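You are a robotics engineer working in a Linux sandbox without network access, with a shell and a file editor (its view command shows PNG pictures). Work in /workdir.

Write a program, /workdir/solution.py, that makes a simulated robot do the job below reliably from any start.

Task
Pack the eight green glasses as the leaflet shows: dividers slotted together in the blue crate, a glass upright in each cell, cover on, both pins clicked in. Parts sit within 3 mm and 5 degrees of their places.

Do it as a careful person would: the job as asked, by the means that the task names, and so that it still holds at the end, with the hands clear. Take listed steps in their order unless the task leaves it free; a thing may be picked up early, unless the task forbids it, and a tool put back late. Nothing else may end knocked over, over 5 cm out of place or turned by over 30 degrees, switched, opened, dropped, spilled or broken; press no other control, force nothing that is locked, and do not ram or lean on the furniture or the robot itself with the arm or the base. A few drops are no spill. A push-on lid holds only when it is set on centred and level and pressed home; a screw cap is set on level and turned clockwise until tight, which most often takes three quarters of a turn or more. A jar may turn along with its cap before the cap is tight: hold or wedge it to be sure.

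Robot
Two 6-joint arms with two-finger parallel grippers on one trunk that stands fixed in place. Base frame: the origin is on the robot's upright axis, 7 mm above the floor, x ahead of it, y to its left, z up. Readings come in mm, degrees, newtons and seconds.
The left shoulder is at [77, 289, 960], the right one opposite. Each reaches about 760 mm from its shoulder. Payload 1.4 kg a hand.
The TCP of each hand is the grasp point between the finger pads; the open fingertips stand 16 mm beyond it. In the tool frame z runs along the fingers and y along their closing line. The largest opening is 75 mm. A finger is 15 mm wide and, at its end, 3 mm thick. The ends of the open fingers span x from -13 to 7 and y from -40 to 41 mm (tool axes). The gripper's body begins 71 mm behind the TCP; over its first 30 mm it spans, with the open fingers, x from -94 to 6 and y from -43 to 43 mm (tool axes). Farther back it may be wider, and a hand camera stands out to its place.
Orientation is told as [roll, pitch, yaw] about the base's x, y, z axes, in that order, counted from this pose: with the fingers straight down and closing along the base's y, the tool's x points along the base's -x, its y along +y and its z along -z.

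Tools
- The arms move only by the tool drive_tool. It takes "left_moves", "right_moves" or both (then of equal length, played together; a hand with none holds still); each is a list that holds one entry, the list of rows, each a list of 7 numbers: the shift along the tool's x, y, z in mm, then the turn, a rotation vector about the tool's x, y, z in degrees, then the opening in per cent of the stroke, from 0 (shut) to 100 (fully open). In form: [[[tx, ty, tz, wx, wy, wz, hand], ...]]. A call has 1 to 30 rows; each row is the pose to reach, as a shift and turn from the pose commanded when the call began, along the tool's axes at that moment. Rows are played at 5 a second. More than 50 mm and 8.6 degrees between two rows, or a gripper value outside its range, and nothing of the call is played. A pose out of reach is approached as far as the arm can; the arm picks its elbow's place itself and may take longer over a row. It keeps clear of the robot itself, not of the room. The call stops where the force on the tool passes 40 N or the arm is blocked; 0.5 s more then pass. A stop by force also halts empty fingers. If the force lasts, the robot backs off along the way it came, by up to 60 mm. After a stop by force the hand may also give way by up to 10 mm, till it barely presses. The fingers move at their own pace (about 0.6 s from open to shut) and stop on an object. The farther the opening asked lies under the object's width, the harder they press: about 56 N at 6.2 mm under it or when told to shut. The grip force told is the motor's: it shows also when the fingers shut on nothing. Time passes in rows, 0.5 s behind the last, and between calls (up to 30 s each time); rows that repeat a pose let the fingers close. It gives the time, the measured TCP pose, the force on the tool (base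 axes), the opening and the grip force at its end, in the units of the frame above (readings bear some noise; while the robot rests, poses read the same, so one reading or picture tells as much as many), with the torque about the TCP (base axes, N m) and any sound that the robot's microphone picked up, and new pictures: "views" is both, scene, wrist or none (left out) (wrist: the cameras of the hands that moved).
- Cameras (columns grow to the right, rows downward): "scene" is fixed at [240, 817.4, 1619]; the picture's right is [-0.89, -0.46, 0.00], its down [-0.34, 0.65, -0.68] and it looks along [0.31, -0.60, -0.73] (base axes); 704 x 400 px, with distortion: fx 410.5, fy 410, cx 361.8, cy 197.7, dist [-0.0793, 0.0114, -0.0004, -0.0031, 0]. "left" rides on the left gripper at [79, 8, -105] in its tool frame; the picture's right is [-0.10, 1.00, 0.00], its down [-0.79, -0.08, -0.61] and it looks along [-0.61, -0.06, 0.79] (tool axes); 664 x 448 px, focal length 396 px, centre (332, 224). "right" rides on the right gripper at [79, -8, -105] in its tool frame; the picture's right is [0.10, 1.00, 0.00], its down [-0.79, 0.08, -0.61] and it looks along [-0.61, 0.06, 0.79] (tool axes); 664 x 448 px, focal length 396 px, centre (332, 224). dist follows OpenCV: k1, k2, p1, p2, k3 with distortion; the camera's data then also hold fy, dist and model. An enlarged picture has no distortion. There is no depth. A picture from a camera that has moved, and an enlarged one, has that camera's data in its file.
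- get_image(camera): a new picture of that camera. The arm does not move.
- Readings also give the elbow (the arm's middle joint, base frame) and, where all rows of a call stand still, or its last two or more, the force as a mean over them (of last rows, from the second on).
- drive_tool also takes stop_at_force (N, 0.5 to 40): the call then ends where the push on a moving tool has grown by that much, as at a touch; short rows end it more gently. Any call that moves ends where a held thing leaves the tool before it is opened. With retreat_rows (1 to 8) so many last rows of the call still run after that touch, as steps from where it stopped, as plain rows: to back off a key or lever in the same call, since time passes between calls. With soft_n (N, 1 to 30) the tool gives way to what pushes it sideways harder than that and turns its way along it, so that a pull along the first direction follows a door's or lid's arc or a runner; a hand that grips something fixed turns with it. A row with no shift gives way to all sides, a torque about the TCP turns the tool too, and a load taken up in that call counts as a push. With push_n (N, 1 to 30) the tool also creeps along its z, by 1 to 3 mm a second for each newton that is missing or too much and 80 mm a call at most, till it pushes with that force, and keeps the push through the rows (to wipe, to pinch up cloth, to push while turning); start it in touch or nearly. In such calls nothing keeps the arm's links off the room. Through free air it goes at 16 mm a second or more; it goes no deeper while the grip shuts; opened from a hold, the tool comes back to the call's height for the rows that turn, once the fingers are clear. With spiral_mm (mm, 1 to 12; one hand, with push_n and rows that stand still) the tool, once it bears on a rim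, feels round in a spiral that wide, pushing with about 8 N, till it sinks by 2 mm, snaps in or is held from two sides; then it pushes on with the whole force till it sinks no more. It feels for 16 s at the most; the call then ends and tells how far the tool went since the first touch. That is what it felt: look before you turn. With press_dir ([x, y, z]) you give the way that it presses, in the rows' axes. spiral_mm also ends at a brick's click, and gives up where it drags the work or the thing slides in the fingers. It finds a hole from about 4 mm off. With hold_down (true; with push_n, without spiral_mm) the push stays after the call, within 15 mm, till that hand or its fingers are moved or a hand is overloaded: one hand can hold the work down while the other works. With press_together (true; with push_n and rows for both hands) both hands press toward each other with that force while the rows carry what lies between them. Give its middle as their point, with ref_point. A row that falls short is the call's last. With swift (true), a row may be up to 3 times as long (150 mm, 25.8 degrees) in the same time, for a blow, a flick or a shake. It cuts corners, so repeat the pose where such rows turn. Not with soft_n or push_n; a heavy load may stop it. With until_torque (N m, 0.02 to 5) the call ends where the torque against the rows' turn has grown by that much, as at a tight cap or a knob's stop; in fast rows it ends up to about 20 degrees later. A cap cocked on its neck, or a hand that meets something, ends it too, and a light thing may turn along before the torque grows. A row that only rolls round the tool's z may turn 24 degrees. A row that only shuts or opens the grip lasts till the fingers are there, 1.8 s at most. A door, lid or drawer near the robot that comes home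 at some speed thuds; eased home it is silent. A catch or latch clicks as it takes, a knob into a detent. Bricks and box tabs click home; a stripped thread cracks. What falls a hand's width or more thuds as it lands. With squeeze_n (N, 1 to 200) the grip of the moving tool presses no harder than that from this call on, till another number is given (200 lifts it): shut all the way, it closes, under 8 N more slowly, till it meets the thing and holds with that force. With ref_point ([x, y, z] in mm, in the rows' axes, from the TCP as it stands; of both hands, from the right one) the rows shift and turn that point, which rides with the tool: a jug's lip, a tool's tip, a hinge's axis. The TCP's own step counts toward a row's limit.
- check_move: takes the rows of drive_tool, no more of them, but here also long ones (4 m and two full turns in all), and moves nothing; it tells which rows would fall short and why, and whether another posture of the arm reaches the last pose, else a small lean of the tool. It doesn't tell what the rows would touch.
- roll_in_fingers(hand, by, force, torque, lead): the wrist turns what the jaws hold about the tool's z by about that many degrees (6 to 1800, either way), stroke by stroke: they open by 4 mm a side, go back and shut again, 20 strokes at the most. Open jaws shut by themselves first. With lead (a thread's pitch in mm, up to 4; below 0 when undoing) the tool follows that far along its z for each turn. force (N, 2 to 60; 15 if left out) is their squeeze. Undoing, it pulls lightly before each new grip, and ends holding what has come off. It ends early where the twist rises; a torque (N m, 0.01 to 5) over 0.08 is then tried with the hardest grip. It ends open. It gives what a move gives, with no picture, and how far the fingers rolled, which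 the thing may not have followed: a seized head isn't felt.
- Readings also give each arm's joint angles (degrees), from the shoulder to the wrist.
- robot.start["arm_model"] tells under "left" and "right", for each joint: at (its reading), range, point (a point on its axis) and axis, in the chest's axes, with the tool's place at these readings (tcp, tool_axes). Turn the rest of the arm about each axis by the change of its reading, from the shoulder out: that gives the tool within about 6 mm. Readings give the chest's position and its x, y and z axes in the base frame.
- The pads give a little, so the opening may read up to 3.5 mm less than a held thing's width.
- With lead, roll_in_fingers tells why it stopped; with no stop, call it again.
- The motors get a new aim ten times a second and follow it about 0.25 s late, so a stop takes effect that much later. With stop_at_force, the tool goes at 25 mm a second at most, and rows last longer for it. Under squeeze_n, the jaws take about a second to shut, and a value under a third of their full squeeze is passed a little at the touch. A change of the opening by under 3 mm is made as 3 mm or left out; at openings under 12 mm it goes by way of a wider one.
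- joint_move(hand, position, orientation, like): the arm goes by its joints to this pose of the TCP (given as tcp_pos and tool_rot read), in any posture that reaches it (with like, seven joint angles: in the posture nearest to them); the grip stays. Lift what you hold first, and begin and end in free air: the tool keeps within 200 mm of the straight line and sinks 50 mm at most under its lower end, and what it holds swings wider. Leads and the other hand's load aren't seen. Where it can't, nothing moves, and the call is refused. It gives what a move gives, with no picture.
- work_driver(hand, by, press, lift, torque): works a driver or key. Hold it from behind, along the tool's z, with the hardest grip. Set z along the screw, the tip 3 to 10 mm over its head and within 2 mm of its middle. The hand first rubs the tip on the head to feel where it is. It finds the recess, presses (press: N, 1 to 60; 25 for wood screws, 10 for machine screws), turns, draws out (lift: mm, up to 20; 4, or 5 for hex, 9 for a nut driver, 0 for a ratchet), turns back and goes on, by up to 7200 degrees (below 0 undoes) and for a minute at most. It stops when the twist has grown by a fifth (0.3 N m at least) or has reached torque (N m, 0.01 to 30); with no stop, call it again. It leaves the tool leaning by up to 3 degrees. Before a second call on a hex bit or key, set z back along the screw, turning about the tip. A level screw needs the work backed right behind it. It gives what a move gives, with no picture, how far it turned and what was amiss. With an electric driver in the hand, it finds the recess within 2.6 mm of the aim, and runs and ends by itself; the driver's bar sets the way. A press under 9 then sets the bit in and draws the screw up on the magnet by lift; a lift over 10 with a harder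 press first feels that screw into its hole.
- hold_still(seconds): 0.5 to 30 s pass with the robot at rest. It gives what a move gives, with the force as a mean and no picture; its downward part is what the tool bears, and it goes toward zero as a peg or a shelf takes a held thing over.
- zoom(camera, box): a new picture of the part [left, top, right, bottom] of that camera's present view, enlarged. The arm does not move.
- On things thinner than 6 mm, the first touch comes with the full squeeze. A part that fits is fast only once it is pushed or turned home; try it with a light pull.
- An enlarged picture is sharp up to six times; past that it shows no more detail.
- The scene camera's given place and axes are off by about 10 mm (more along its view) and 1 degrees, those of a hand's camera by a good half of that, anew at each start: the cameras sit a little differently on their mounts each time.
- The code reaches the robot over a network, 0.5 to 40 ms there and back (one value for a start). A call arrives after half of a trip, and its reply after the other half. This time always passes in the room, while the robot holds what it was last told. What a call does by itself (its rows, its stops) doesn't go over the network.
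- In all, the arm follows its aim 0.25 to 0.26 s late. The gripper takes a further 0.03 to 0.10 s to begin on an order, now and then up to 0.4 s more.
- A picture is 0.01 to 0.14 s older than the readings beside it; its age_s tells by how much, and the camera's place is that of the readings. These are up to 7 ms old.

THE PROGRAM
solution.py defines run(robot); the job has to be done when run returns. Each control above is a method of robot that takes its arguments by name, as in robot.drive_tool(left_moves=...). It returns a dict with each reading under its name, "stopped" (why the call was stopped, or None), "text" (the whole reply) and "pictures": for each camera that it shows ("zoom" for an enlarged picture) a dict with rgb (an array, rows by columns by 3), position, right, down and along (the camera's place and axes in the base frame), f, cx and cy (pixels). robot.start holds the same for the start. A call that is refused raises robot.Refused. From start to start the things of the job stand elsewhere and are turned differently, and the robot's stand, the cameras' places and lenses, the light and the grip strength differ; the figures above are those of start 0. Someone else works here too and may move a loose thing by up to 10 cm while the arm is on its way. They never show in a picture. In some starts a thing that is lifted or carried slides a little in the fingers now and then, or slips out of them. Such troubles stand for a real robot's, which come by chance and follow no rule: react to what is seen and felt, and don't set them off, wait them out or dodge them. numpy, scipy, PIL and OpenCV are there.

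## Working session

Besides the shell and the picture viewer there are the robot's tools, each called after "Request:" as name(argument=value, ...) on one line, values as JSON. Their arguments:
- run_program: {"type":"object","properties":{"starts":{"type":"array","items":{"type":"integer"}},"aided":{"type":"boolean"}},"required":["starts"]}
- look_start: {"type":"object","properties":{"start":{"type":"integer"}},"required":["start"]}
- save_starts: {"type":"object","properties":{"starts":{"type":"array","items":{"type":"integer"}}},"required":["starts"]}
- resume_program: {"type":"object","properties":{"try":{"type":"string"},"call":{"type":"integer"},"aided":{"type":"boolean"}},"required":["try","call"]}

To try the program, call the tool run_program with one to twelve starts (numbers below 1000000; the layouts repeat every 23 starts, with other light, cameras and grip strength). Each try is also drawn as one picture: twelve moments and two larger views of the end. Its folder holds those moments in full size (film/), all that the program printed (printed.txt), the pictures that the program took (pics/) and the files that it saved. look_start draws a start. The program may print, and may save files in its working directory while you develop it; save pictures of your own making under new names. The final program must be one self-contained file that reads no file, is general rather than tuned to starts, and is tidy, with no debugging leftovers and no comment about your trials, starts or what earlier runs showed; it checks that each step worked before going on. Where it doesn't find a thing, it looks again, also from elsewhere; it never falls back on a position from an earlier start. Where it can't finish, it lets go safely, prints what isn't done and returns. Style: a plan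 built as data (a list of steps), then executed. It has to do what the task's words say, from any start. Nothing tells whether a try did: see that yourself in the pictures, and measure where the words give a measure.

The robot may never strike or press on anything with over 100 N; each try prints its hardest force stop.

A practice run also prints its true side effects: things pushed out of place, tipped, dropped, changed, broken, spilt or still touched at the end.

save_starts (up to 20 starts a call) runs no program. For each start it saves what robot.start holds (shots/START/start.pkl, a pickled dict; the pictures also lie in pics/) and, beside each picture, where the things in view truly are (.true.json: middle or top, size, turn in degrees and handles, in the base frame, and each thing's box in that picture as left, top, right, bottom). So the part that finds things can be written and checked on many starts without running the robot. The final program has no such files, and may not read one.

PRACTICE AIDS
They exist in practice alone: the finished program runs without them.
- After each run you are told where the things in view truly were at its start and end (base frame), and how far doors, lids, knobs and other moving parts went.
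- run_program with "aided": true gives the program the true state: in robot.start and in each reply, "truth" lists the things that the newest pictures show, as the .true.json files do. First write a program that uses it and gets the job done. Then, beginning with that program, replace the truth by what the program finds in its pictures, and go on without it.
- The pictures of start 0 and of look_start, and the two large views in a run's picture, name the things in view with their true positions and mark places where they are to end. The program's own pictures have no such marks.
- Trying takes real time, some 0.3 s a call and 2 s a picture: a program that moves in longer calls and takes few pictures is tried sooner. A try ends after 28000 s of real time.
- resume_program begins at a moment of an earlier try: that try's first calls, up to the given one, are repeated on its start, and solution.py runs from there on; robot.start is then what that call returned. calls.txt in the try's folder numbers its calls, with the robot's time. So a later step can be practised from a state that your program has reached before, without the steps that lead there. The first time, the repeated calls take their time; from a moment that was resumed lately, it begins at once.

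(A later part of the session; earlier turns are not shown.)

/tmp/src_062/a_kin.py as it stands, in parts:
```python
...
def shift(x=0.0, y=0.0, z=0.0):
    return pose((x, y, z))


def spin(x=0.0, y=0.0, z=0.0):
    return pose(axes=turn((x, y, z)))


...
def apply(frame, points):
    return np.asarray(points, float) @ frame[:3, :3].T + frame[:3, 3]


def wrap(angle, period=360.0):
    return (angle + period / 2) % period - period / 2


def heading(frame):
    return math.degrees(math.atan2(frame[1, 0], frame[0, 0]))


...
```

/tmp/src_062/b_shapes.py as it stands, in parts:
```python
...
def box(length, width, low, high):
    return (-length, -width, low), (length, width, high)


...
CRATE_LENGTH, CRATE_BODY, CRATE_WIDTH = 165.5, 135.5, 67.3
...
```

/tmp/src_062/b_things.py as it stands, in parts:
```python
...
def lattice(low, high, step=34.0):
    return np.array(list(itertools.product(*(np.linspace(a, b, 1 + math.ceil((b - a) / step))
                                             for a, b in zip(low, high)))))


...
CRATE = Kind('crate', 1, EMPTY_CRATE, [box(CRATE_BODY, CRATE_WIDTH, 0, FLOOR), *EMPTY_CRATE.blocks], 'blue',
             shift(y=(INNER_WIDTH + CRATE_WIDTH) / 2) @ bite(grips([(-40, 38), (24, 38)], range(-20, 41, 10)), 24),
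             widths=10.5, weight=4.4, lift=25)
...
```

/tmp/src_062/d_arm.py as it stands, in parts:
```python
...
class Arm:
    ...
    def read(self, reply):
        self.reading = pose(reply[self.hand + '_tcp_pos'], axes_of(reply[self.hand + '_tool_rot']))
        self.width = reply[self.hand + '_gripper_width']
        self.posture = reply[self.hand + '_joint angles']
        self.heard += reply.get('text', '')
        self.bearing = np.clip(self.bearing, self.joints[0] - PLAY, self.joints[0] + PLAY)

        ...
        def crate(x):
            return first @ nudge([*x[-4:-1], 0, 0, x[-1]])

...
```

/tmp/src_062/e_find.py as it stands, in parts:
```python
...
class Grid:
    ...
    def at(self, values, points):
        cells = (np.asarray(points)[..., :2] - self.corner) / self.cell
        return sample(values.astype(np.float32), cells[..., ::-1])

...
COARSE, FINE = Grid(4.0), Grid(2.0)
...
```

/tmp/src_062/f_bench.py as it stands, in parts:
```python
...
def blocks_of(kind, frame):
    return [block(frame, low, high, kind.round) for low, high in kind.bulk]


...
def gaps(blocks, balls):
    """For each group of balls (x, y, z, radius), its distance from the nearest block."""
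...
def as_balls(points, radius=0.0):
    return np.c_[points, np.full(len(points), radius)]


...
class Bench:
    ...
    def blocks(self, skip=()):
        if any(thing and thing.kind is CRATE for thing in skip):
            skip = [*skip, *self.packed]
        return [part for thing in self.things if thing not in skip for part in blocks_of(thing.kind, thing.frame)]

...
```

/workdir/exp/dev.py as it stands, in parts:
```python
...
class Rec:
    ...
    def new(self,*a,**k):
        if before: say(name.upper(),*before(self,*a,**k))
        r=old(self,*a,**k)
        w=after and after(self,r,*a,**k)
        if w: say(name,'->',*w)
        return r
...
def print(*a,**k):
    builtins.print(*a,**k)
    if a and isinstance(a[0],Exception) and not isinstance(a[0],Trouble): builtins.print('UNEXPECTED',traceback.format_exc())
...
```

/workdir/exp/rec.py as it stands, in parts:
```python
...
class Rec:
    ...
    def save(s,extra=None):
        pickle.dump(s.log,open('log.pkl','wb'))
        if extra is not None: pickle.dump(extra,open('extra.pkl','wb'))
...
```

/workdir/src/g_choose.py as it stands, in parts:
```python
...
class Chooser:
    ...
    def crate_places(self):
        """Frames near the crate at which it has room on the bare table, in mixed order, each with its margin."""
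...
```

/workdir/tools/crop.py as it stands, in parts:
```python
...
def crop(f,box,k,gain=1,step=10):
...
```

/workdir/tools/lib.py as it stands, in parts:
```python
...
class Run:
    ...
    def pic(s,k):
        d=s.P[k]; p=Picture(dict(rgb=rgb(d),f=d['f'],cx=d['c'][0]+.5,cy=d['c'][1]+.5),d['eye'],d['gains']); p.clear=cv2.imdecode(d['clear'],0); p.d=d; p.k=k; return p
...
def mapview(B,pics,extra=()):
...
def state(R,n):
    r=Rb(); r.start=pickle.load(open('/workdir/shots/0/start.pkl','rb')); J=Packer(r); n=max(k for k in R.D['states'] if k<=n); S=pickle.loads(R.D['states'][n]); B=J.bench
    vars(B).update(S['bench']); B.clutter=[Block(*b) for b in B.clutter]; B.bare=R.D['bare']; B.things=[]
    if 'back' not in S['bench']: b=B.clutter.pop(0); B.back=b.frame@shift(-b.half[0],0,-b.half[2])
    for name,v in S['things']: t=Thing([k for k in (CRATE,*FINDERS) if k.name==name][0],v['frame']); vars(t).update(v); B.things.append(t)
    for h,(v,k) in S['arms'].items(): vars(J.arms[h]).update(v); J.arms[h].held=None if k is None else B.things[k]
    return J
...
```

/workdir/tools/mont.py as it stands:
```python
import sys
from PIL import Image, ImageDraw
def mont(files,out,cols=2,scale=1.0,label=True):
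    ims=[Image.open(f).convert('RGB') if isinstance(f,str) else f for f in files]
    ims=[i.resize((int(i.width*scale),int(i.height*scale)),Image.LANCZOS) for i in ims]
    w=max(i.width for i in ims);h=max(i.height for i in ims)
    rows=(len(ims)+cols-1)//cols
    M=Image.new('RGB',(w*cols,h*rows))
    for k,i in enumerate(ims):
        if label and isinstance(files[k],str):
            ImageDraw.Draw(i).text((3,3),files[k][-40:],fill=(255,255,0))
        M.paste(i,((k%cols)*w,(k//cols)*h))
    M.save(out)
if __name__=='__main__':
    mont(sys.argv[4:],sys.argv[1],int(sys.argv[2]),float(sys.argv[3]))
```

```bash
cd /workdir && cat > /tmp/t4.py <<'E'
exec(open('/workdir/tools/lib.py').read())
ims=[]
for r in ('runs/071_start143','runs/052_start120'):
    R=Run(r); n=min(R.D['states']); J=state(R,n); B=J.bench; C=J.chooser
    pl=list(itertools.islice(C.crate_places(),700)); print(r,len(pl),B.crate.frame[:3,3],heading(B.crate.frame),sorted({round(wrap(heading(f),180)) for f,m in pl}))
    for f,m in pl:
        if abs(wrap(heading(f),180))>30 and abs(heading(f))<=90: print('  ',f[:3,3],round(heading(f)),'%.1f'%m)
    foot=lattice(*box(CRATE_BODY, CRATE_WIDTH, 0, 0), 20)
    F=B.crate.frame@shift(-58,34)@spin(z=-66); F=shift(z=B.table-F[2,3])@F
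    print('margin bare',COARSE.at(B.bare,apply(F,foot)).min()-7,'things',gaps(B.blocks([B.crate]),as_balls(apply(F,CRATE.hull))[None])[0]-14,'scenery',gaps(B.scenery,as_balls(apply(F,CRATE.hull))[None])[0]-14)
    ims.append(mapview(B,[R.pic(k) for k in range(len(R.P)) if R.P[k]['n']<=n and k>20],blocks_of(CRATE,F)[:1]).resize((1340,740)))
W=Image.new('RGB',(1340,1480)); W.paste(ims[0],(0,0)); W.paste(ims[1],(0,740)); W.crop((300,150,1200,1400)).save('view/a.png')
E
python3 /tmp/t4.py; grep -n "COARSE =\|FINE =\|CRATE_BODY\b.*=" src/*.py
```

```text
runs/071_start143 6 [431.37 -36.01 736.85] 1.8309046299884704 [12]
margin bare 25.75 things -21.48367895248363 scenery 186.0
runs/052_start120 700 [431.64 -35.77 747.97] 1.8141938327451665 [-90, -84, -78, -72, -66, -60, -54, -48, -42, -36, -30, -24, -18, -12, -6, 0, 6, 12, 18, 24, 30, 36, 42, 48, 54, 60, 66, 72, 78, 84, 90]
   [372.    12.   747.97] -66 10.0
   [452.    12.   747.97] 72 6.4
   [404.    -4.   747.97] -66 0.3
   [388.    12.   747.97] -42 15.2
   [452.    12.   747.97] 54 8.1
   [356.    12.   747.97] 72 11.6
   [372.   -52.   747.97] 36 3.8
   [388.    28.   747.97] 90 2.2
   [388.    12.   747.97] 42 19.3
   [372.    12.   747.97] 54 12.4
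   [388.   -36.   747.97] 36 7.7
   [420.    12.   747.97] 84 16.5
   [404.    12.   747.97] 72 9.0
   [356.    28.   747.97] 84 4.2
   [372.    -4.   747.97] 90 10.1
   [372.   -20.   747.97] 36 3.9
   [340.    -4.   747.97] 84 11.0
   [324.    28.   747.97] 90 5.7
   [404.    12.   747.97] 36 14.6
   [420.    28.   747.97] 84 0.7
   [372.    -4.   747.97] 42 7.2
   [452.    12.   747.97] 66 5.0
   [324.    12.   747.97] -84 7.9
   [404.    -4.   747.97] 48 8.7
   [340.    -4.   747.97] 90 10.4
   [388.    -4.   747.97] -72 0.5
   [388.    28.   747.97] 84 2.5
   [356.    28.   747.97] 90 3.9
   [356.    -4.   747.97] 54 2.9
   [372.   -20.   747.97] -48 4.4
   [340.    -4.   747.97] -78 4.9
   [420.    12.   747.97] -48 5.7
   [420.    -4.   747.97] 48 15.4
   [436.    28.   747.97] 42 3.7
   [308.    28.   747.97] 84 7.9
   [340.    28.   747.97] 90 4.8
   [340.    -4.   747.97] 72 3.3
   [468.    12.   747.97] 60 4.7
   [404.    60.   747.97] -30 4.0
   [356.    -4.   747.97] -66 8.4
   [468.    12.   747.97] 54 7.2
   [420.    -4.   747.97] 66 22.7
   [436.    -4.   747.97] 54 22.2
   [388.    44.   747.97] -36 9.3
   [420.    12.   747.97] 78 11.5
   [372.    -4.   747.97] -48 4.4
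   [404.    -4.   747.97] 78 20.4
   [388.    -4.   747.97] 72 17.9
   [468.    12.   747.97] 72 4.0
   [356.    -4.   747.97] 78 12.2
   [404.    -4.   747.97] 60 18.5
   [452.   -20.   747.97] 66 22.4
   [420.    -4.   747.97] 54 23.1
   [452.    28.   747.97] 42 2.8
   [372.   -36.   747.97] -48 2.2
   [388.    60.   747.97] -30 7.5
   [372.    -4.   747.97] 60 1.8
   [372.    -4.   747.97] 48 10.8
   [356.    12.   747.97] 90 19.9
   [356.    -4.   747.97] 84 11.1
   [388.    -4.   747.97] 60 10.8
   [388.    12.   747.97] 84 18.5
   [436.    -4.   747.97] 48 8.0
   [404.    -4.   747.97] -42 0.6
   [404.    28.   747.97] 84 1.6
   [404.    28.   747.97] 36 13.6
   [436.   -36.   747.97] 66 6.1
   [388.    28.   747.97] -30 10.0
   [404.    28.   747.97] -30 11.0
   [436.    12.   747.97] 66 5.9
   [388.    12.   747.97] -78 9.8
   [388.    28.   747.97] -48 6.7
   [388.    -4.   747.97] -48 14.6
   [324.    -4.   747.97] -84 8.5
   [420.   -20.   747.97] 66 12.9
   [372.    -4.   747.97] -54 10.9
   [372.    -4.   747.97] 84 14.7
   [372.    12.   747.97] -60 12.6
   [356.    -4.   747.97] -84 7.8
   [436.    -4.   747.97] 66 21.8
   [372.    -4.   747.97] 36 0.2
   [452.    -4.   747.97] 66 21.0
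   [436.    12.   747.97] 78 10.6
   [452.   -20.   747.97] 72 9.1
   [388.    44.   747.97] -30 10.0
   [388.    12.   747.97] 48 16.0
   [404.    12.   747.97] -36 3.8
   [404.    -4.   747.97] 36 14.5
   [404.    28.   747.97] 90 1.3
   [468.    12.   747.97] 66 4.1
   [420.   -20.   747.97] 60 13.4
   [420.    12.   747.97] -72 5.4
   [420.    12.   747.97] 72 8.1
   [388.    12.   747.97] -60 11.7
   [404.    12.   747.97] -84 6.4
   [436.   -20.   747.97] 78 11.1
   [372.    -4.   747.97] -78 0.5
   [404.    12.   747.97] 42 21.4
   [388.    12.   747.97] 66 8.5
   [404.    -4.   747.97] 90 9.9
   [436.   -20.   747.97] 72 16.8
   [388.   -20.   747.97] 42 3.4
   [372.    -4.   747.97] 66 10.3
   [388.    -4.   747.97] 42 18.0
   [452.    12.   747.97] 60 5.5
   [404.   -20.   747.97] 78 4.5
   [404.   -20.   747.97] 54 0.6
   [340.    28.   747.97] 84 6.8
   [340.    12.   747.97] 90 20.8
   [372.    -4.   747.97] -84 4.1
   [436.   -20.   747.97] 54 13.3
   [388.    -4.   747.97] 66 14.5
   [404.    12.   747.97] 54 10.7
   [324.    12.   747.97] 90 21.7
   [340.    12.   747.97] 72 12.5
   [372.    12.   747.97] -84 13.9
   [356.    12.   747.97] 54 2.9
   [388.    28.   747.97] -54 0.3
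   [372.    12.   747.97] 48 12.4
   [452.   -36.   747.97] 60 8.9
   [452.    12.   747.97] 48 5.1
   [420.    12.   747.97] 42 12.0
   [340.    -4.   747.97] -84 7.3
   [436.    12.   747.97] -66 1.6
   [404.    12.   747.97] 84 17.6
   [324.    -4.   747.97] 84 7.9
   [356.    12.   747.97] 60 10.8
   [420.    28.   747.97] -48 4.9
   [388.    -4.   747.97] -66 8.4
   [324.    12.   747.97] 84 23.6
   [404.    12.   747.97] -72 7.6
   [420.    -4.   747.97] 78 24.2
   [372.    12.   747.97] 78 14.1
   [404.    44.   747.97] -36 8.0
   [388.    28.   747.97] 42 6.3
   [468.    -4.   747.97] 66 13.4
   [356.    12.   747.97] -84 14.8
   [388.    12.   747.97] 78 13.2
   [372.    28.   747.97] -54 1.2
   [324.    28.   747.97] 78 2.1
   [436.    12.   747.97] 60 6.4
   [420.    -4.   747.97] 72 24.1
   [404.    12.   747.97] -54 15.4
   [436.   -36.   747.97] 60 6.0
   [324.    28.   747.97] 84 7.7
   [468.   -36.   747.97] 66 0.4
   [420.    12.   747.97] 60 7.3
   [420.    12.   747.97] 66 6.7
   [420.   -20.   747.97] 54 9.5
   [388.    -4.   747.97] -36 5.9
   [388.   -20.   747.97] -48 0.9
   [356.    -4.   747.97] 66 1.6
   [388.   -20.   747.97] 78 4.0
   [356.   -20.   747.97] -60 3.0
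   [468.   -20.   747.97] 66 7.5
   [420.   -20.   747.97] 48 2.8
   [404.    12.   747.97] -78 4.1
   [388.    12.   747.97] -36 11.9
   [404.    12.   747.97] 66 7.6
   [340.    12.   747.97] -78 11.0
   [372.    12.   747.97] 84 19.3
   [388.    -4.   747.97] 48 7.0
   [388.    -4.   747.97] -84 4.1
   [388.    12.   747.97] -84 13.0
   [372.    12.   747.97] 42 3.4
   [404.    -4.   747.97] -54 3.8
   [324.    -4.   747.97] 90 9.9
   [404.    12.   747.97] -48 13.9
   [452.    -4.   747.97] 60 21.5
   [388.    -4.   747.97] -30 0.0
   [452.   -20.   747.97] 54 0.5
   [404.   -20.   747.97] 60 3.9
   [308.    -4.   747.97] 84 7.3
   [356.    12.   747.97] 66 10.3
   [468.    -4.   747.97] 60 10.3
   [420.    12.   747.97] 54 9.8
   [436.   -20.   747.97] 66 21.6
   [388.    12.   747.97] 60 9.1
   [452.    -4.   747.97] 54 9.3
   [372.    28.   747.97] 42 3.2
margin bare 22.206596 things 15.445927225873497 scenery 186.0
src/b_shapes.py:152:CRATE_LENGTH, CRATE_BODY, CRATE_WIDTH = 165.5, 135.5, 67.3
src/e_find.py:30:COARSE, FINE = Grid(4.0), Grid(2.0)
```

View /workdir/view/a.png

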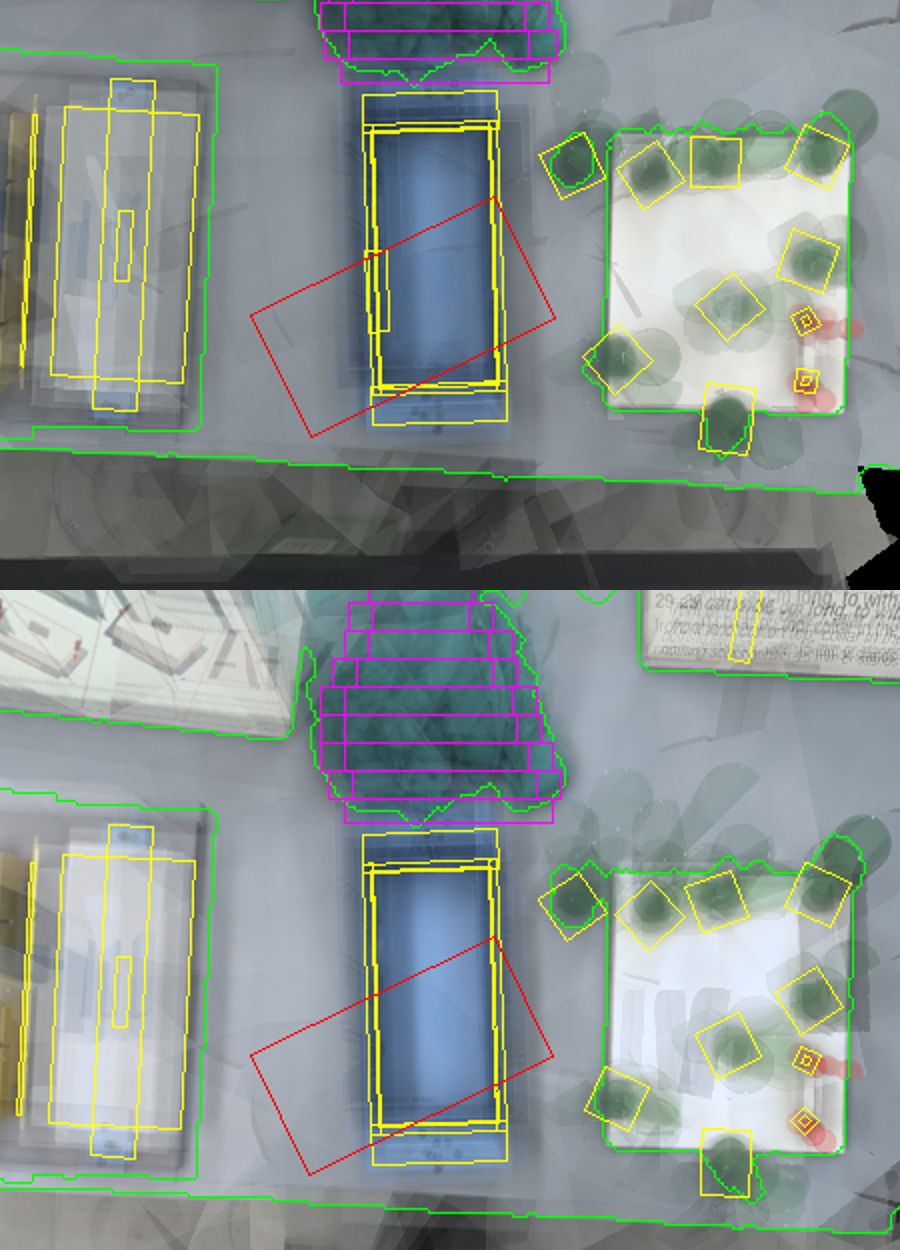

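```bash
cd /workdir && cat src/e_find.py; grep -n "holder_shape" -A8 src/b_shapes.py; grep -n HOLDER_SIZE src/*.py | head -3
```

```text
# ---------------------------------------------------------------- finding things

class Grid:
    """Level cells over the reach of the arms."""

    def __init__(self, cell):
        self.cell, self.corner = cell, np.array([100.0, -900.0])
        self.xy = np.stack(np.meshgrid(np.arange(100, 920, cell), np.arange(-900, 900, cell), indexing='ij'), -1)

    def level(self, height):
        return np.concatenate([self.xy, np.full(self.xy.shape[:2] + (1,), height)], -1).astype(np.float32)

    def at(self, values, points):
        cells = (np.asarray(points)[..., :2] - self.corner) / self.cell
        return sample(values.astype(np.float32), cells[..., ::-1])

    def flatten(self, picture, image, height):
        """The image as it would lie on a level plane, and where that plane is seen."""
        local = inverse(picture.eye)
        lens = np.array([[picture.focal, 0, picture.centre[0]], [0, picture.focal, picture.centre[1]], [0, 0, 1]])
        warp = lens @ np.c_[local[:3, 1] * self.cell, local[:3, 0] * self.cell, apply(local, [*self.corner, height])]
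        flat, seen = (cv2.warpPerspective(np.float32(source), warp, self.xy.shape[1::-1],
                                          flags=cv2.WARP_INVERSE_MAP | cv2.INTER_LINEAR)
                      for source in (image, picture.clear))
        seen *= apply(local, self.level(height))[..., 2] > 0
        return flat * seen, seen


COARSE, FINE = Grid(4.0), Grid(2.0)


def best_fit(fits, enough):
    """The best of these fits, or the first that is good enough."""
    best = None
    for found in fits:
        if best is None or found.share > best.share:
            best = found
        if best.share > enough:
            break
    return best


def find_crate(picture, table, shape, slack):
    """The best fit of the crate; `slack` is how many degrees the camera may be off."""
    blue, seen = COARSE.flatten(picture, mask(picture, 'blue'), table + 30)
    votes = blue - 0.4 * seen
    spots = np.stack(np.meshgrid(*[np.arange(-50, 51) * COARSE.cell] * 2, indexing='ij'), -1)
    guesses = []
    for yaw in range(0, 180, 6):
        beyond = (abs(spots @ turn((0, 0, yaw))[:2, :2]) - [CRATE_LENGTH, CRATE_WIDTH]).max(-1)
        score = cv2.filter2D(votes, -1, np.float32(2 * (beyond < 0)) - (beyond < 16), borderType=cv2.BORDER_CONSTANT)
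        best = np.unravel_index(score.argmax(), score.shape)
        guesses.append((score[best], shift(*COARSE.xy[best], table) @ spin(z=yaw)))
    score, guess = max(guesses, key=lambda pair: pair[0])
    if score < 400:
        return None
    toward = unit(picture.eye[:3, 3] - guess[:3, 3])
    freedom = (40, 40, 40, slack, slack, 10)
    starts = (pose(nearer * toward) @ guess @ shift(along) @ spin(z=yaw)
              for yaw, nearer, along in itertools.product((0, -5, 5), (0, -22, 22), (0, -18, 18)))
    found = best_fit((fit([picture], shape, guess, freedom, (20, 14, 10, 7, 5, 3.5, 2.5, 2.5), start)
                      for start in starts), 0.86)
    return found if found.share > 0.72 and found.count > 90 else None


def footprint(picture, image, heights):
    """The cells over which the image is set at all these heights, as far as they are seen."""
    layers = [FINE.flatten(picture, image, height) for height in heights]
    return (np.all([(flat > 0.5) | (seen < 0.9) for flat, seen in layers], 0)
            & (np.sum([flat > 0.5 for flat, _ in layers], 0) > len(heights) / 2)).astype(np.uint8)


def patches(cells, least):
    """Middle, heading, length and width of each patch of at least this many cells."""
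    count, labels, sizes, _ = cv2.connectedComponentsWithStats(cells)
    for label in range(1, count):
        if sizes[label, cv2.CC_STAT_AREA] >= least:
            middle, (a, b), angle = cv2.minAreaRect(np.float32(FINE.xy[labels == label]))
            yield middle, angle if a > b else angle + 90, max(a, b), min(a, b)


def find_dividers(kind, picture, table):
    yellow = cv2.dilate(mask(picture, 'yellow'), np.ones((3, 3)))
    cells = cv2.dilate(footprint(picture, yellow, table + BOARD + np.array([12, 24, 36])), np.ones((5, 5)))
    length = 2 * kind.hull[:, 0].max()
    for middle, yaw, seen, _ in patches(cells, 120):
        if 0.55 * length < seen < length + 45:
            guess = shift(*middle, table + BOARD) @ spin(z=yaw)
            yield best_fit((fit([picture], kind.shape, guess @ shift(side * (seen - 8 - length) / 2),
                                (10, 8, 3, 1.5, 0.7, 4)) for side in (0, -1, 1)), 0.85)


def find_covers(kind, picture, table, rolls=(0,), pitches=(0,)):
    cells = footprint(picture, mask(picture, 'blue'), table + BOARD + np.array([47, 53, 59]))
    turns = [spin(z=yaw) for yaw in (0, -5, 5)] + [spin(y=pitch) @ spin(x=roll) for pitch in pitches for roll in rolls][1:]
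    for middle, yaw, length, width in patches(cells, 60):
        if 45 < length < 100 and width < 36:
            handle = shift(*middle, table + BOARD + 53) @ spin(z=yaw)
            found = best_fit((fit([picture], placed(kind.shape, shift(z=-53)), handle @ off, (8, 8, 6, 4, 3, 6),
                                  (16, 11, 7, 4, 2.5)) for off in turns), 0.8)
            yield found._replace(frame=found.frame @ shift(z=-53))


def find_glasses(kind, picture, table):
    outlines, _ = cv2.findContours(cv2.morphologyEx(mask(picture, 'green'), cv2.MORPH_CLOSE, np.ones((9, 9))),
                                   cv2.RETR_EXTERNAL, cv2.CHAIN_APPROX_SIMPLE)
    green = cv2.drawContours(np.zeros_like(picture.clear), outlines, -1, 1, -1)
    tint = picture.colours(np.stack(np.meshgrid(*map(np.arange, green.shape[::-1])), -1))[..., 3]
    ridge = cv2.GaussianBlur(np.clip(cv2.morphologyEx(cv2.GaussianBlur(tint, (0, 0), 0.8), cv2.MORPH_TOPHAT,
                                                      np.ones((7, 7))) / 14 - 0.3, 0, 1), (0, 0), 1.5)
    depth = cv2.GaussianBlur(cv2.distanceTransform(footprint(picture, green, table + np.array([20, 40, 60])),
                                                   cv2.DIST_L2, 5), (0, 0), 1.5) * FINE.cell
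    leans = [shift(z=33 + lift) for lift in (BOARD, 0)]
    leans += [shift(z=38) @ spin(z=way) @ spin(y=lean) for lean in (11, 22) for way in range(0, 360, 30)]
    leans = np.array(leans) @ shift(z=-33)
    rims, bodies = (np.array([apply(lean, points) for lean in leans]) for points in (GLASS_RIM.points, ring([(10, 15)])))
    for cell in np.argwhere((depth > 10) & (depth >= ndimage.maximum_filter(depth, 19))):
        feet = lattice(*box(20, 20, 0, 0), 2) + [*FINE.xy[tuple(cell)], table]
        score = sum(weight * sample(image, picture.project(points + feet[:, None, None])).mean(2)
                    for weight, image, points in ((1, ridge, rims), (0.2, green, bodies)))
        picks = [score[:, :2].max(0).argmax(), *2 + np.argsort(-score[:, 2:].max(0))]
        fits = ((k > 1, fit([picture], kind.shape, pose(feet[score[:, k].argmax()]) @ leans[k],
                            (7, 7, 3, 8, 8, 1) if k > 1 else (5, 5, 4, 1, 1, 1), (6, 4, 2.5, 2.5))) for k in picks)
        yield best_fit((found._replace(share=found.share - 0.03 * leaning) for leaning, found in fits), 0.8)


PIN_CORE = ring([(2, 2), (9, 2), (40, 9)])


def find_pins(kind, picture, table):
    red = cv2.morphologyEx(mask(picture, 'red'), cv2.MORPH_OPEN, np.ones((3, 3))) * picture.clear
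    count, _, sizes, centres = cv2.connectedComponentsWithStats(red)
    for area, ray in zip(sizes[1:, cv2.CC_STAT_AREA], picture.rays(centres[1:])):
        def place(height):
            return picture.eye[:3, 3] + ray * (table + height - picture.eye[2, 3]) / ray[2]

        scale = picture.focal / np.linalg.norm(place(20) - picture.eye[:3, 3])
        if ray[2] < -0.3 and 200 < area / scale ** 2 < 1500:
            lying = [pose(place(15)) @ spin(z=way) @ spin(y=87) for way in range(0, 360, 12)]
            lying.sort(key=lambda guess: -sample(red, picture.project(apply(guess @ shift(z=-27), PIN_CORE))).mean())
            guesses = [(guess, (4, 5, 5, 10, 2, 1), [spin(y=slant) for slant in (-18, 18, 31)]) for guess in lying[:2]]
            guesses.append((pose(place(37)), (5, 5, 1.2, 2, 2, 1), []))  # in its holder
            guesses.append((pose(place(17)) @ spin(y=180), (5, 5, 3, 2, 2, 1), []))  # on its head
            found = best_fit((refit(picture, placed(kind.shape, shift(z=-27)), guess, 5, *rest, 0.16)
                              for guess, *rest in guesses), 0.95)
            yield found._replace(frame=found.frame @ shift(z=-27))


def find_holders(kind, picture, table):
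    """The holder shows by its two holes, each of them dark or with a pin standing in it."""
    bright, seen = FINE.flatten(picture, cv2.log(cv2.GaussianBlur(as_float(picture).max(-1), (0, 0), 1) + 10),
                                table + BOARD + HOLDER_SIZE[2])
    dark = cv2.morphologyEx(bright, cv2.MORPH_BLACKHAT, np.ones((8, 8))) * (seen > 0.99) > 0.3
    holes = [middle for middle, _, length, width in patches(np.uint8(dark), 6) if length < 12 and width > 3.5]
    holes += [pin.frame[:2, 3] for pin in find_pins(PIN, picture, table) if tilt(pin.frame) < 20]
    for a, b in itertools.combinations(np.array(holes), 2):
        if abs(np.linalg.norm(b - a) - 2 * HOLDER_HOLE) < 5:
            guess = shift(*(a + b) / 2, table + BOARD) @ spin(z=math.degrees(math.atan2(*(b - a)[::-1])))
            yield fit([picture], kind.shape, guess, (3, 3, 2, 1, 1, 3), (5, 3, 2.5))


FINDERS = {LONG: find_dividers, SHORT: find_dividers, COVER: find_covers, GLASS: find_glasses, PIN: find_pins,
           HOLDER: find_holders}


def stances(kind):
    """Ways in which a fallen thing may rest, by slant and heading, and how unusual each slant is."""
    if kind.round:
        slants = [(spin(y=lean), lean not in (0, 87, 180)) for lean in (0, 25, 45, 60, 75, 87, 100, 120, 150, 180)]
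    else:
        slants = [(spin(y=pitch) @ spin(x=roll), bool(pitch) + bool(roll % 90))
                  for pitch in (0, 10, 22, 40) for roll in range(0, 360 if pitch else 181, 15)]
    ways = np.array([spin(z=way) for way in range(0, 360, 10 if kind.round else 4)])
    return np.array([ways @ slant for slant, _ in slants]), np.array([[odd] for _, odd in slants])


def match_outline(kind, picture, table, outline):
    """The frames of the thing's middle at which it best fills this outline."""
    turns, odd = stances(kind)
    points = kind.hull if kind.round else corners(*kind.bulk[0])
    points = (points - kind.middle) @ turns[..., :3, :3].swapaxes(2, 3)
    ways, eye = circle(0, 1, 1, ANY, 16).points[:, :2].T, picture.eye[:3, 3]
    extent = (outline @ ways).max(0)
    costs, places = [], []
    for level in (0, BOARD, 22, 36, 49, 63, 77):
        pixels = np.tile(ways @ extent / 8, turns.shape[:2] + (1,))
        for _ in range(2):
            rays = picture.rays(pixels)
            place = eye + rays * (table + level - points[..., 2:].min(2) - eye[2]) / np.minimum(rays[..., 2:], -0.2)
            lack = extent - (picture.project(points + place[:, :, None]) @ ways).max(2)
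            pixels += lack @ ways.T / 8
        costs.append(np.mean(np.where(lack > 0, lack, -0.5 * lack), -1) * (1 + 0.15 * odd) + 0.3 * odd)
        places.append(place)
    levels, costs = np.argmin(costs, 0), np.min(costs, 0)
    picks = [(slant, costs[slant].argmin() - back) for slant in np.argsort(costs.min(1))[:8]
             for back in (0, turns.shape[1] // 2)]
    return [pose(places[levels[pick]][pick]) @ turns[pick] for pick in picks]


def find_fallen(kind, picture, table):
    """Finds a thing also where it has fallen over or rests on something."""
    slants = [(0, 14, -14, 28, -28, 42, -42), (0, 8, -8, 16, -16)] if kind is COVER else []
    for level in (0, -BOARD, 20, 40, 66) if kind in (GLASS, COVER) else (0,):
        yield from FINDERS[kind](kind, picture, table + level, *slants)
    patch = cv2.morphologyEx(mask(picture, kind.colour) * picture.clear, cv2.MORPH_OPEN, np.ones((3, 3)))
    outlines, _ = cv2.findContours(cv2.morphologyEx(patch, cv2.MORPH_CLOSE, np.ones((19, 19))),
                                   cv2.RETR_EXTERNAL, cv2.CHAIN_APPROX_SIMPLE)
    for outline in sorted(outlines, key=cv2.contourArea)[-4:]:
        if cv2.contourArea(outline) > 400 and kind is not COVER:
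            found = best_fit((refit(picture, kind.centred(guess), guess, 5, (5, 5, 5, 5, 5, 5))
                              for guess in match_outline(kind, picture, table, outline[:, 0])), 0.97)
            yield found._replace(frame=found.frame @ pose(-kind.middle), share=found.share - 0.08)


def find(kind, pictures, table, known=(), finder=None):
    """The things of this kind that the pictures show within reach besides the known ones, the surest first."""
    scored = []
    for picture in pictures:
        for found in (finder or FINDERS[kind])(kind, picture, table):
            seen = picture.sees(apply(found.frame, kind.hull)).mean()
            away = np.hypot(*found.frame[:2, 3] - ARM_FOOT[nearest_hand(found.frame[:, 3])][:2])
            if found.share > 0.55 and found.count > 24 and seen > 0.45 and away < 780:
                scored.append((found.share + 0.5 * seen, found.frame))
    things = [thing for thing in known if FINDERS.get(thing.kind) is FINDERS[kind]]
    for _, frame in sorted(scored, key=lambda pair: -pair[0]):
        thing = Thing(kind, frame)
        if not any(other.contains(thing.middle) for other in things):
            things.append(thing)
    return [thing for thing in things if thing not in known]
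231:def holder_shape():
232-    length, width, height = HOLDER_SIZE
233-    top = mirrored(join([line((0, width, height), (length - 2, width, height), UP, ANY),
234-                         line((length, 0, height), (length, width - 1, height), UP, ANY)]), 0, 1)
235-    edges = join([top, mirrored(circle(np.array([HOLDER_HOLE, 0, height]), 4.5, 1, BRIGHT, 16), 0)])
236-    return lambda eye: edges
237-
238-
239-GLASS_PATCH = Turned([(0, 20.5), (GLASS_HEIGHT, 24.1)], GREEN)
src/b_shapes.py:194:HOLDER_SIZE, HOLDER_HOLE = (40.4, 10.4, 17.0), 30.0
src/b_shapes.py:232:    length, width, height = HOLDER_SIZE
src/b_things.py:123:HOLDER = Kind('pin holder', 1, holder_shape(), [box(*HOLDER_SIZE[:2], 0, HOLDER_SIZE[2])], 'white')
```

```bash
cd /workdir && cat > /tmp/t5.py <<'E'
exec(open('/workdir/tools/lib.py').read())
from multiprocessing import Pool
def one(r):
    try:
        R=Run(r); out=[]; last=None
        pins=None
        for n in sorted(R.D['states']):
            S=pickle.loads(R.D['states'][n])
            H=[v['frame'] for name,v in S['things'] if name=='pin holder']
            if pins is None: pins=[v['frame'][:3,3] for name,v in S['things'] if name=='pin']
            now=H[0][:3,3].round() if H else None
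            key=None if now is None else tuple((now/15).round())
            if (now is None)!=(last is None) or n==min(R.D['states']) or now is not None and np.linalg.norm(now-last)>10:
                out.append((n,None if now is None else (now[:2].tolist(),round(now[2]-S['bench']['table']),'from pins',round(np.linalg.norm((np.mean(pins,0)-now)[:2])) if pins else None)))
            last=now
        return r,out
    except Exception as e: return r,repr(e)
with Pool(4) as p:
    for r,o in p.map(one,sorted(sum([glob.glob(f'runs/{b}_*') for b in ('049','052','062','071')],[]))): print(r[5:],o)
E
python3 /tmp/t5.py; nproc
```

```text
049_start100 [(88, ([424.0, -239.0], 8, 'from pins', 74))]
049_start101 [(86, ([263.0, -474.0], 8, 'from pins', 74))]
049_start102 [(81, ([437.0, -400.0], 9, 'from pins', 45))]
049_start103 [(88, ([535.0, -321.0], 8, 'from pins', 94))]
049_start104 [(87, ([319.0, -344.0], 8, 'from pins', 25))]
049_start105 [(82, ([455.0, -197.0], 7, 'from pins', 37))]
049_start106 [(84, ([490.0, -225.0], 8, 'from pins', 39))]
049_start107 [(83, ([381.0, -577.0], 8, 'from pins', 65))]
049_start108 [(78, ([457.0, -202.0], 8, 'from pins', 83))]
049_start109 [(87, ([468.0, -447.0], 8, 'from pins', 31))]
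049_start110 [(88, ([473.0, -262.0], 8, 'from pins', 99))]
049_start111 [(81, ([394.0, -398.0], 8, 'from pins', 138))]
052_start104 [(87, ([319.0, -344.0], 8, 'from pins', 25))]
052_start112 [(88, ([488.0, -369.0], 7, 'from pins', 59))]
052_start113 [(84, ([439.0, 211.0], 8, 'from pins', 528)), (618, ([491.0, 222.0], 9, 'from pins', 549))]
052_start114 [(81, ([486.0, -339.0], 8, 'from pins', 134))]
052_start115 [(84, ([494.0, -371.0], 8, 'from pins', 41))]
052_start116 [(82, ([373.0, -509.0], 9, 'from pins', 164))]
052_start117 [(88, ([421.0, -364.0], 8, 'from pins', 61))]
052_start118 [(96, ([392.0, -379.0], 8, 'from pins', 62))]
052_start119 [(102, ([434.0, -212.0], 8, 'from pins', 77))]
052_start120 [(91, ([807.0, -347.0], 7, 'from pins', 472))]
052_start121 [(85, ([317.0, -378.0], 8, 'from pins', 51))]
052_start122 [(93, ([447.0, -354.0], 9, 'from pins', 97))]
062_start123 [(82, ([423.0, -240.0], 8, 'from pins', 76))]
062_start124 [(82, ([264.0, -474.0], 8, 'from pins', 73))]
062_start125 [(80, ([437.0, -400.0], 8, 'from pins', 44))]
062_start126 [(92, ([535.0, -321.0], 7, 'from pins', 95))]
062_start127 [(79, ([319.0, -341.0], 8, 'from pins', 26))]
062_start128 [(91, ([456.0, -196.0], 8, 'from pins', 38))]
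062_start129 [(85, ([491.0, -225.0], 8, 'from pins', 38))]
062_start130 [(85, ([381.0, -577.0], 7, 'from pins', 63))]
062_start131 [(92, ([458.0, -201.0], 8, 'from pins', 82))]
062_start132 [(80, ([468.0, -449.0], 8, 'from pins', 31))]
062_start133 [(86, ([473.0, -262.0], 8, 'from pins', 100))]
062_start134 [(87, ([393.0, -398.0], 8, 'from pins', 138))]
071_start135 [(86, ([490.0, -370.0], 8, 'from pins', 59))]
071_start136 [(90, ([367.0, 102.0], 8, 'from pins', 414))]
071_start137 [(80, ([487.0, -339.0], 8, 'from pins', 134))]
071_start138 [(85, ([496.0, -370.0], 8, 'from pins', 40))]
071_start139 [(81, ([373.0, -509.0], 7, 'from pins', 170))]
071_start140 [(86, ([421.0, -362.0], 9, 'from pins', 61))]
071_start141 [(83, ([393.0, -380.0], 9, 'from pins', 61))]
071_start142 [(98, ([434.0, -213.0], 8, 'from pins', 79))]
071_start143 [(86, ([398.0, 22.0], 8, 'from pins', 433))]
071_start144 [(84, ([318.0, -378.0], 8, 'from pins', 50))]
071_start145 [(87, ([446.0, -354.0], 9, 'from pins', 97))]
071_start146 [(94, ([423.0, -240.0], 9, 'from pins', 75))]
2
```

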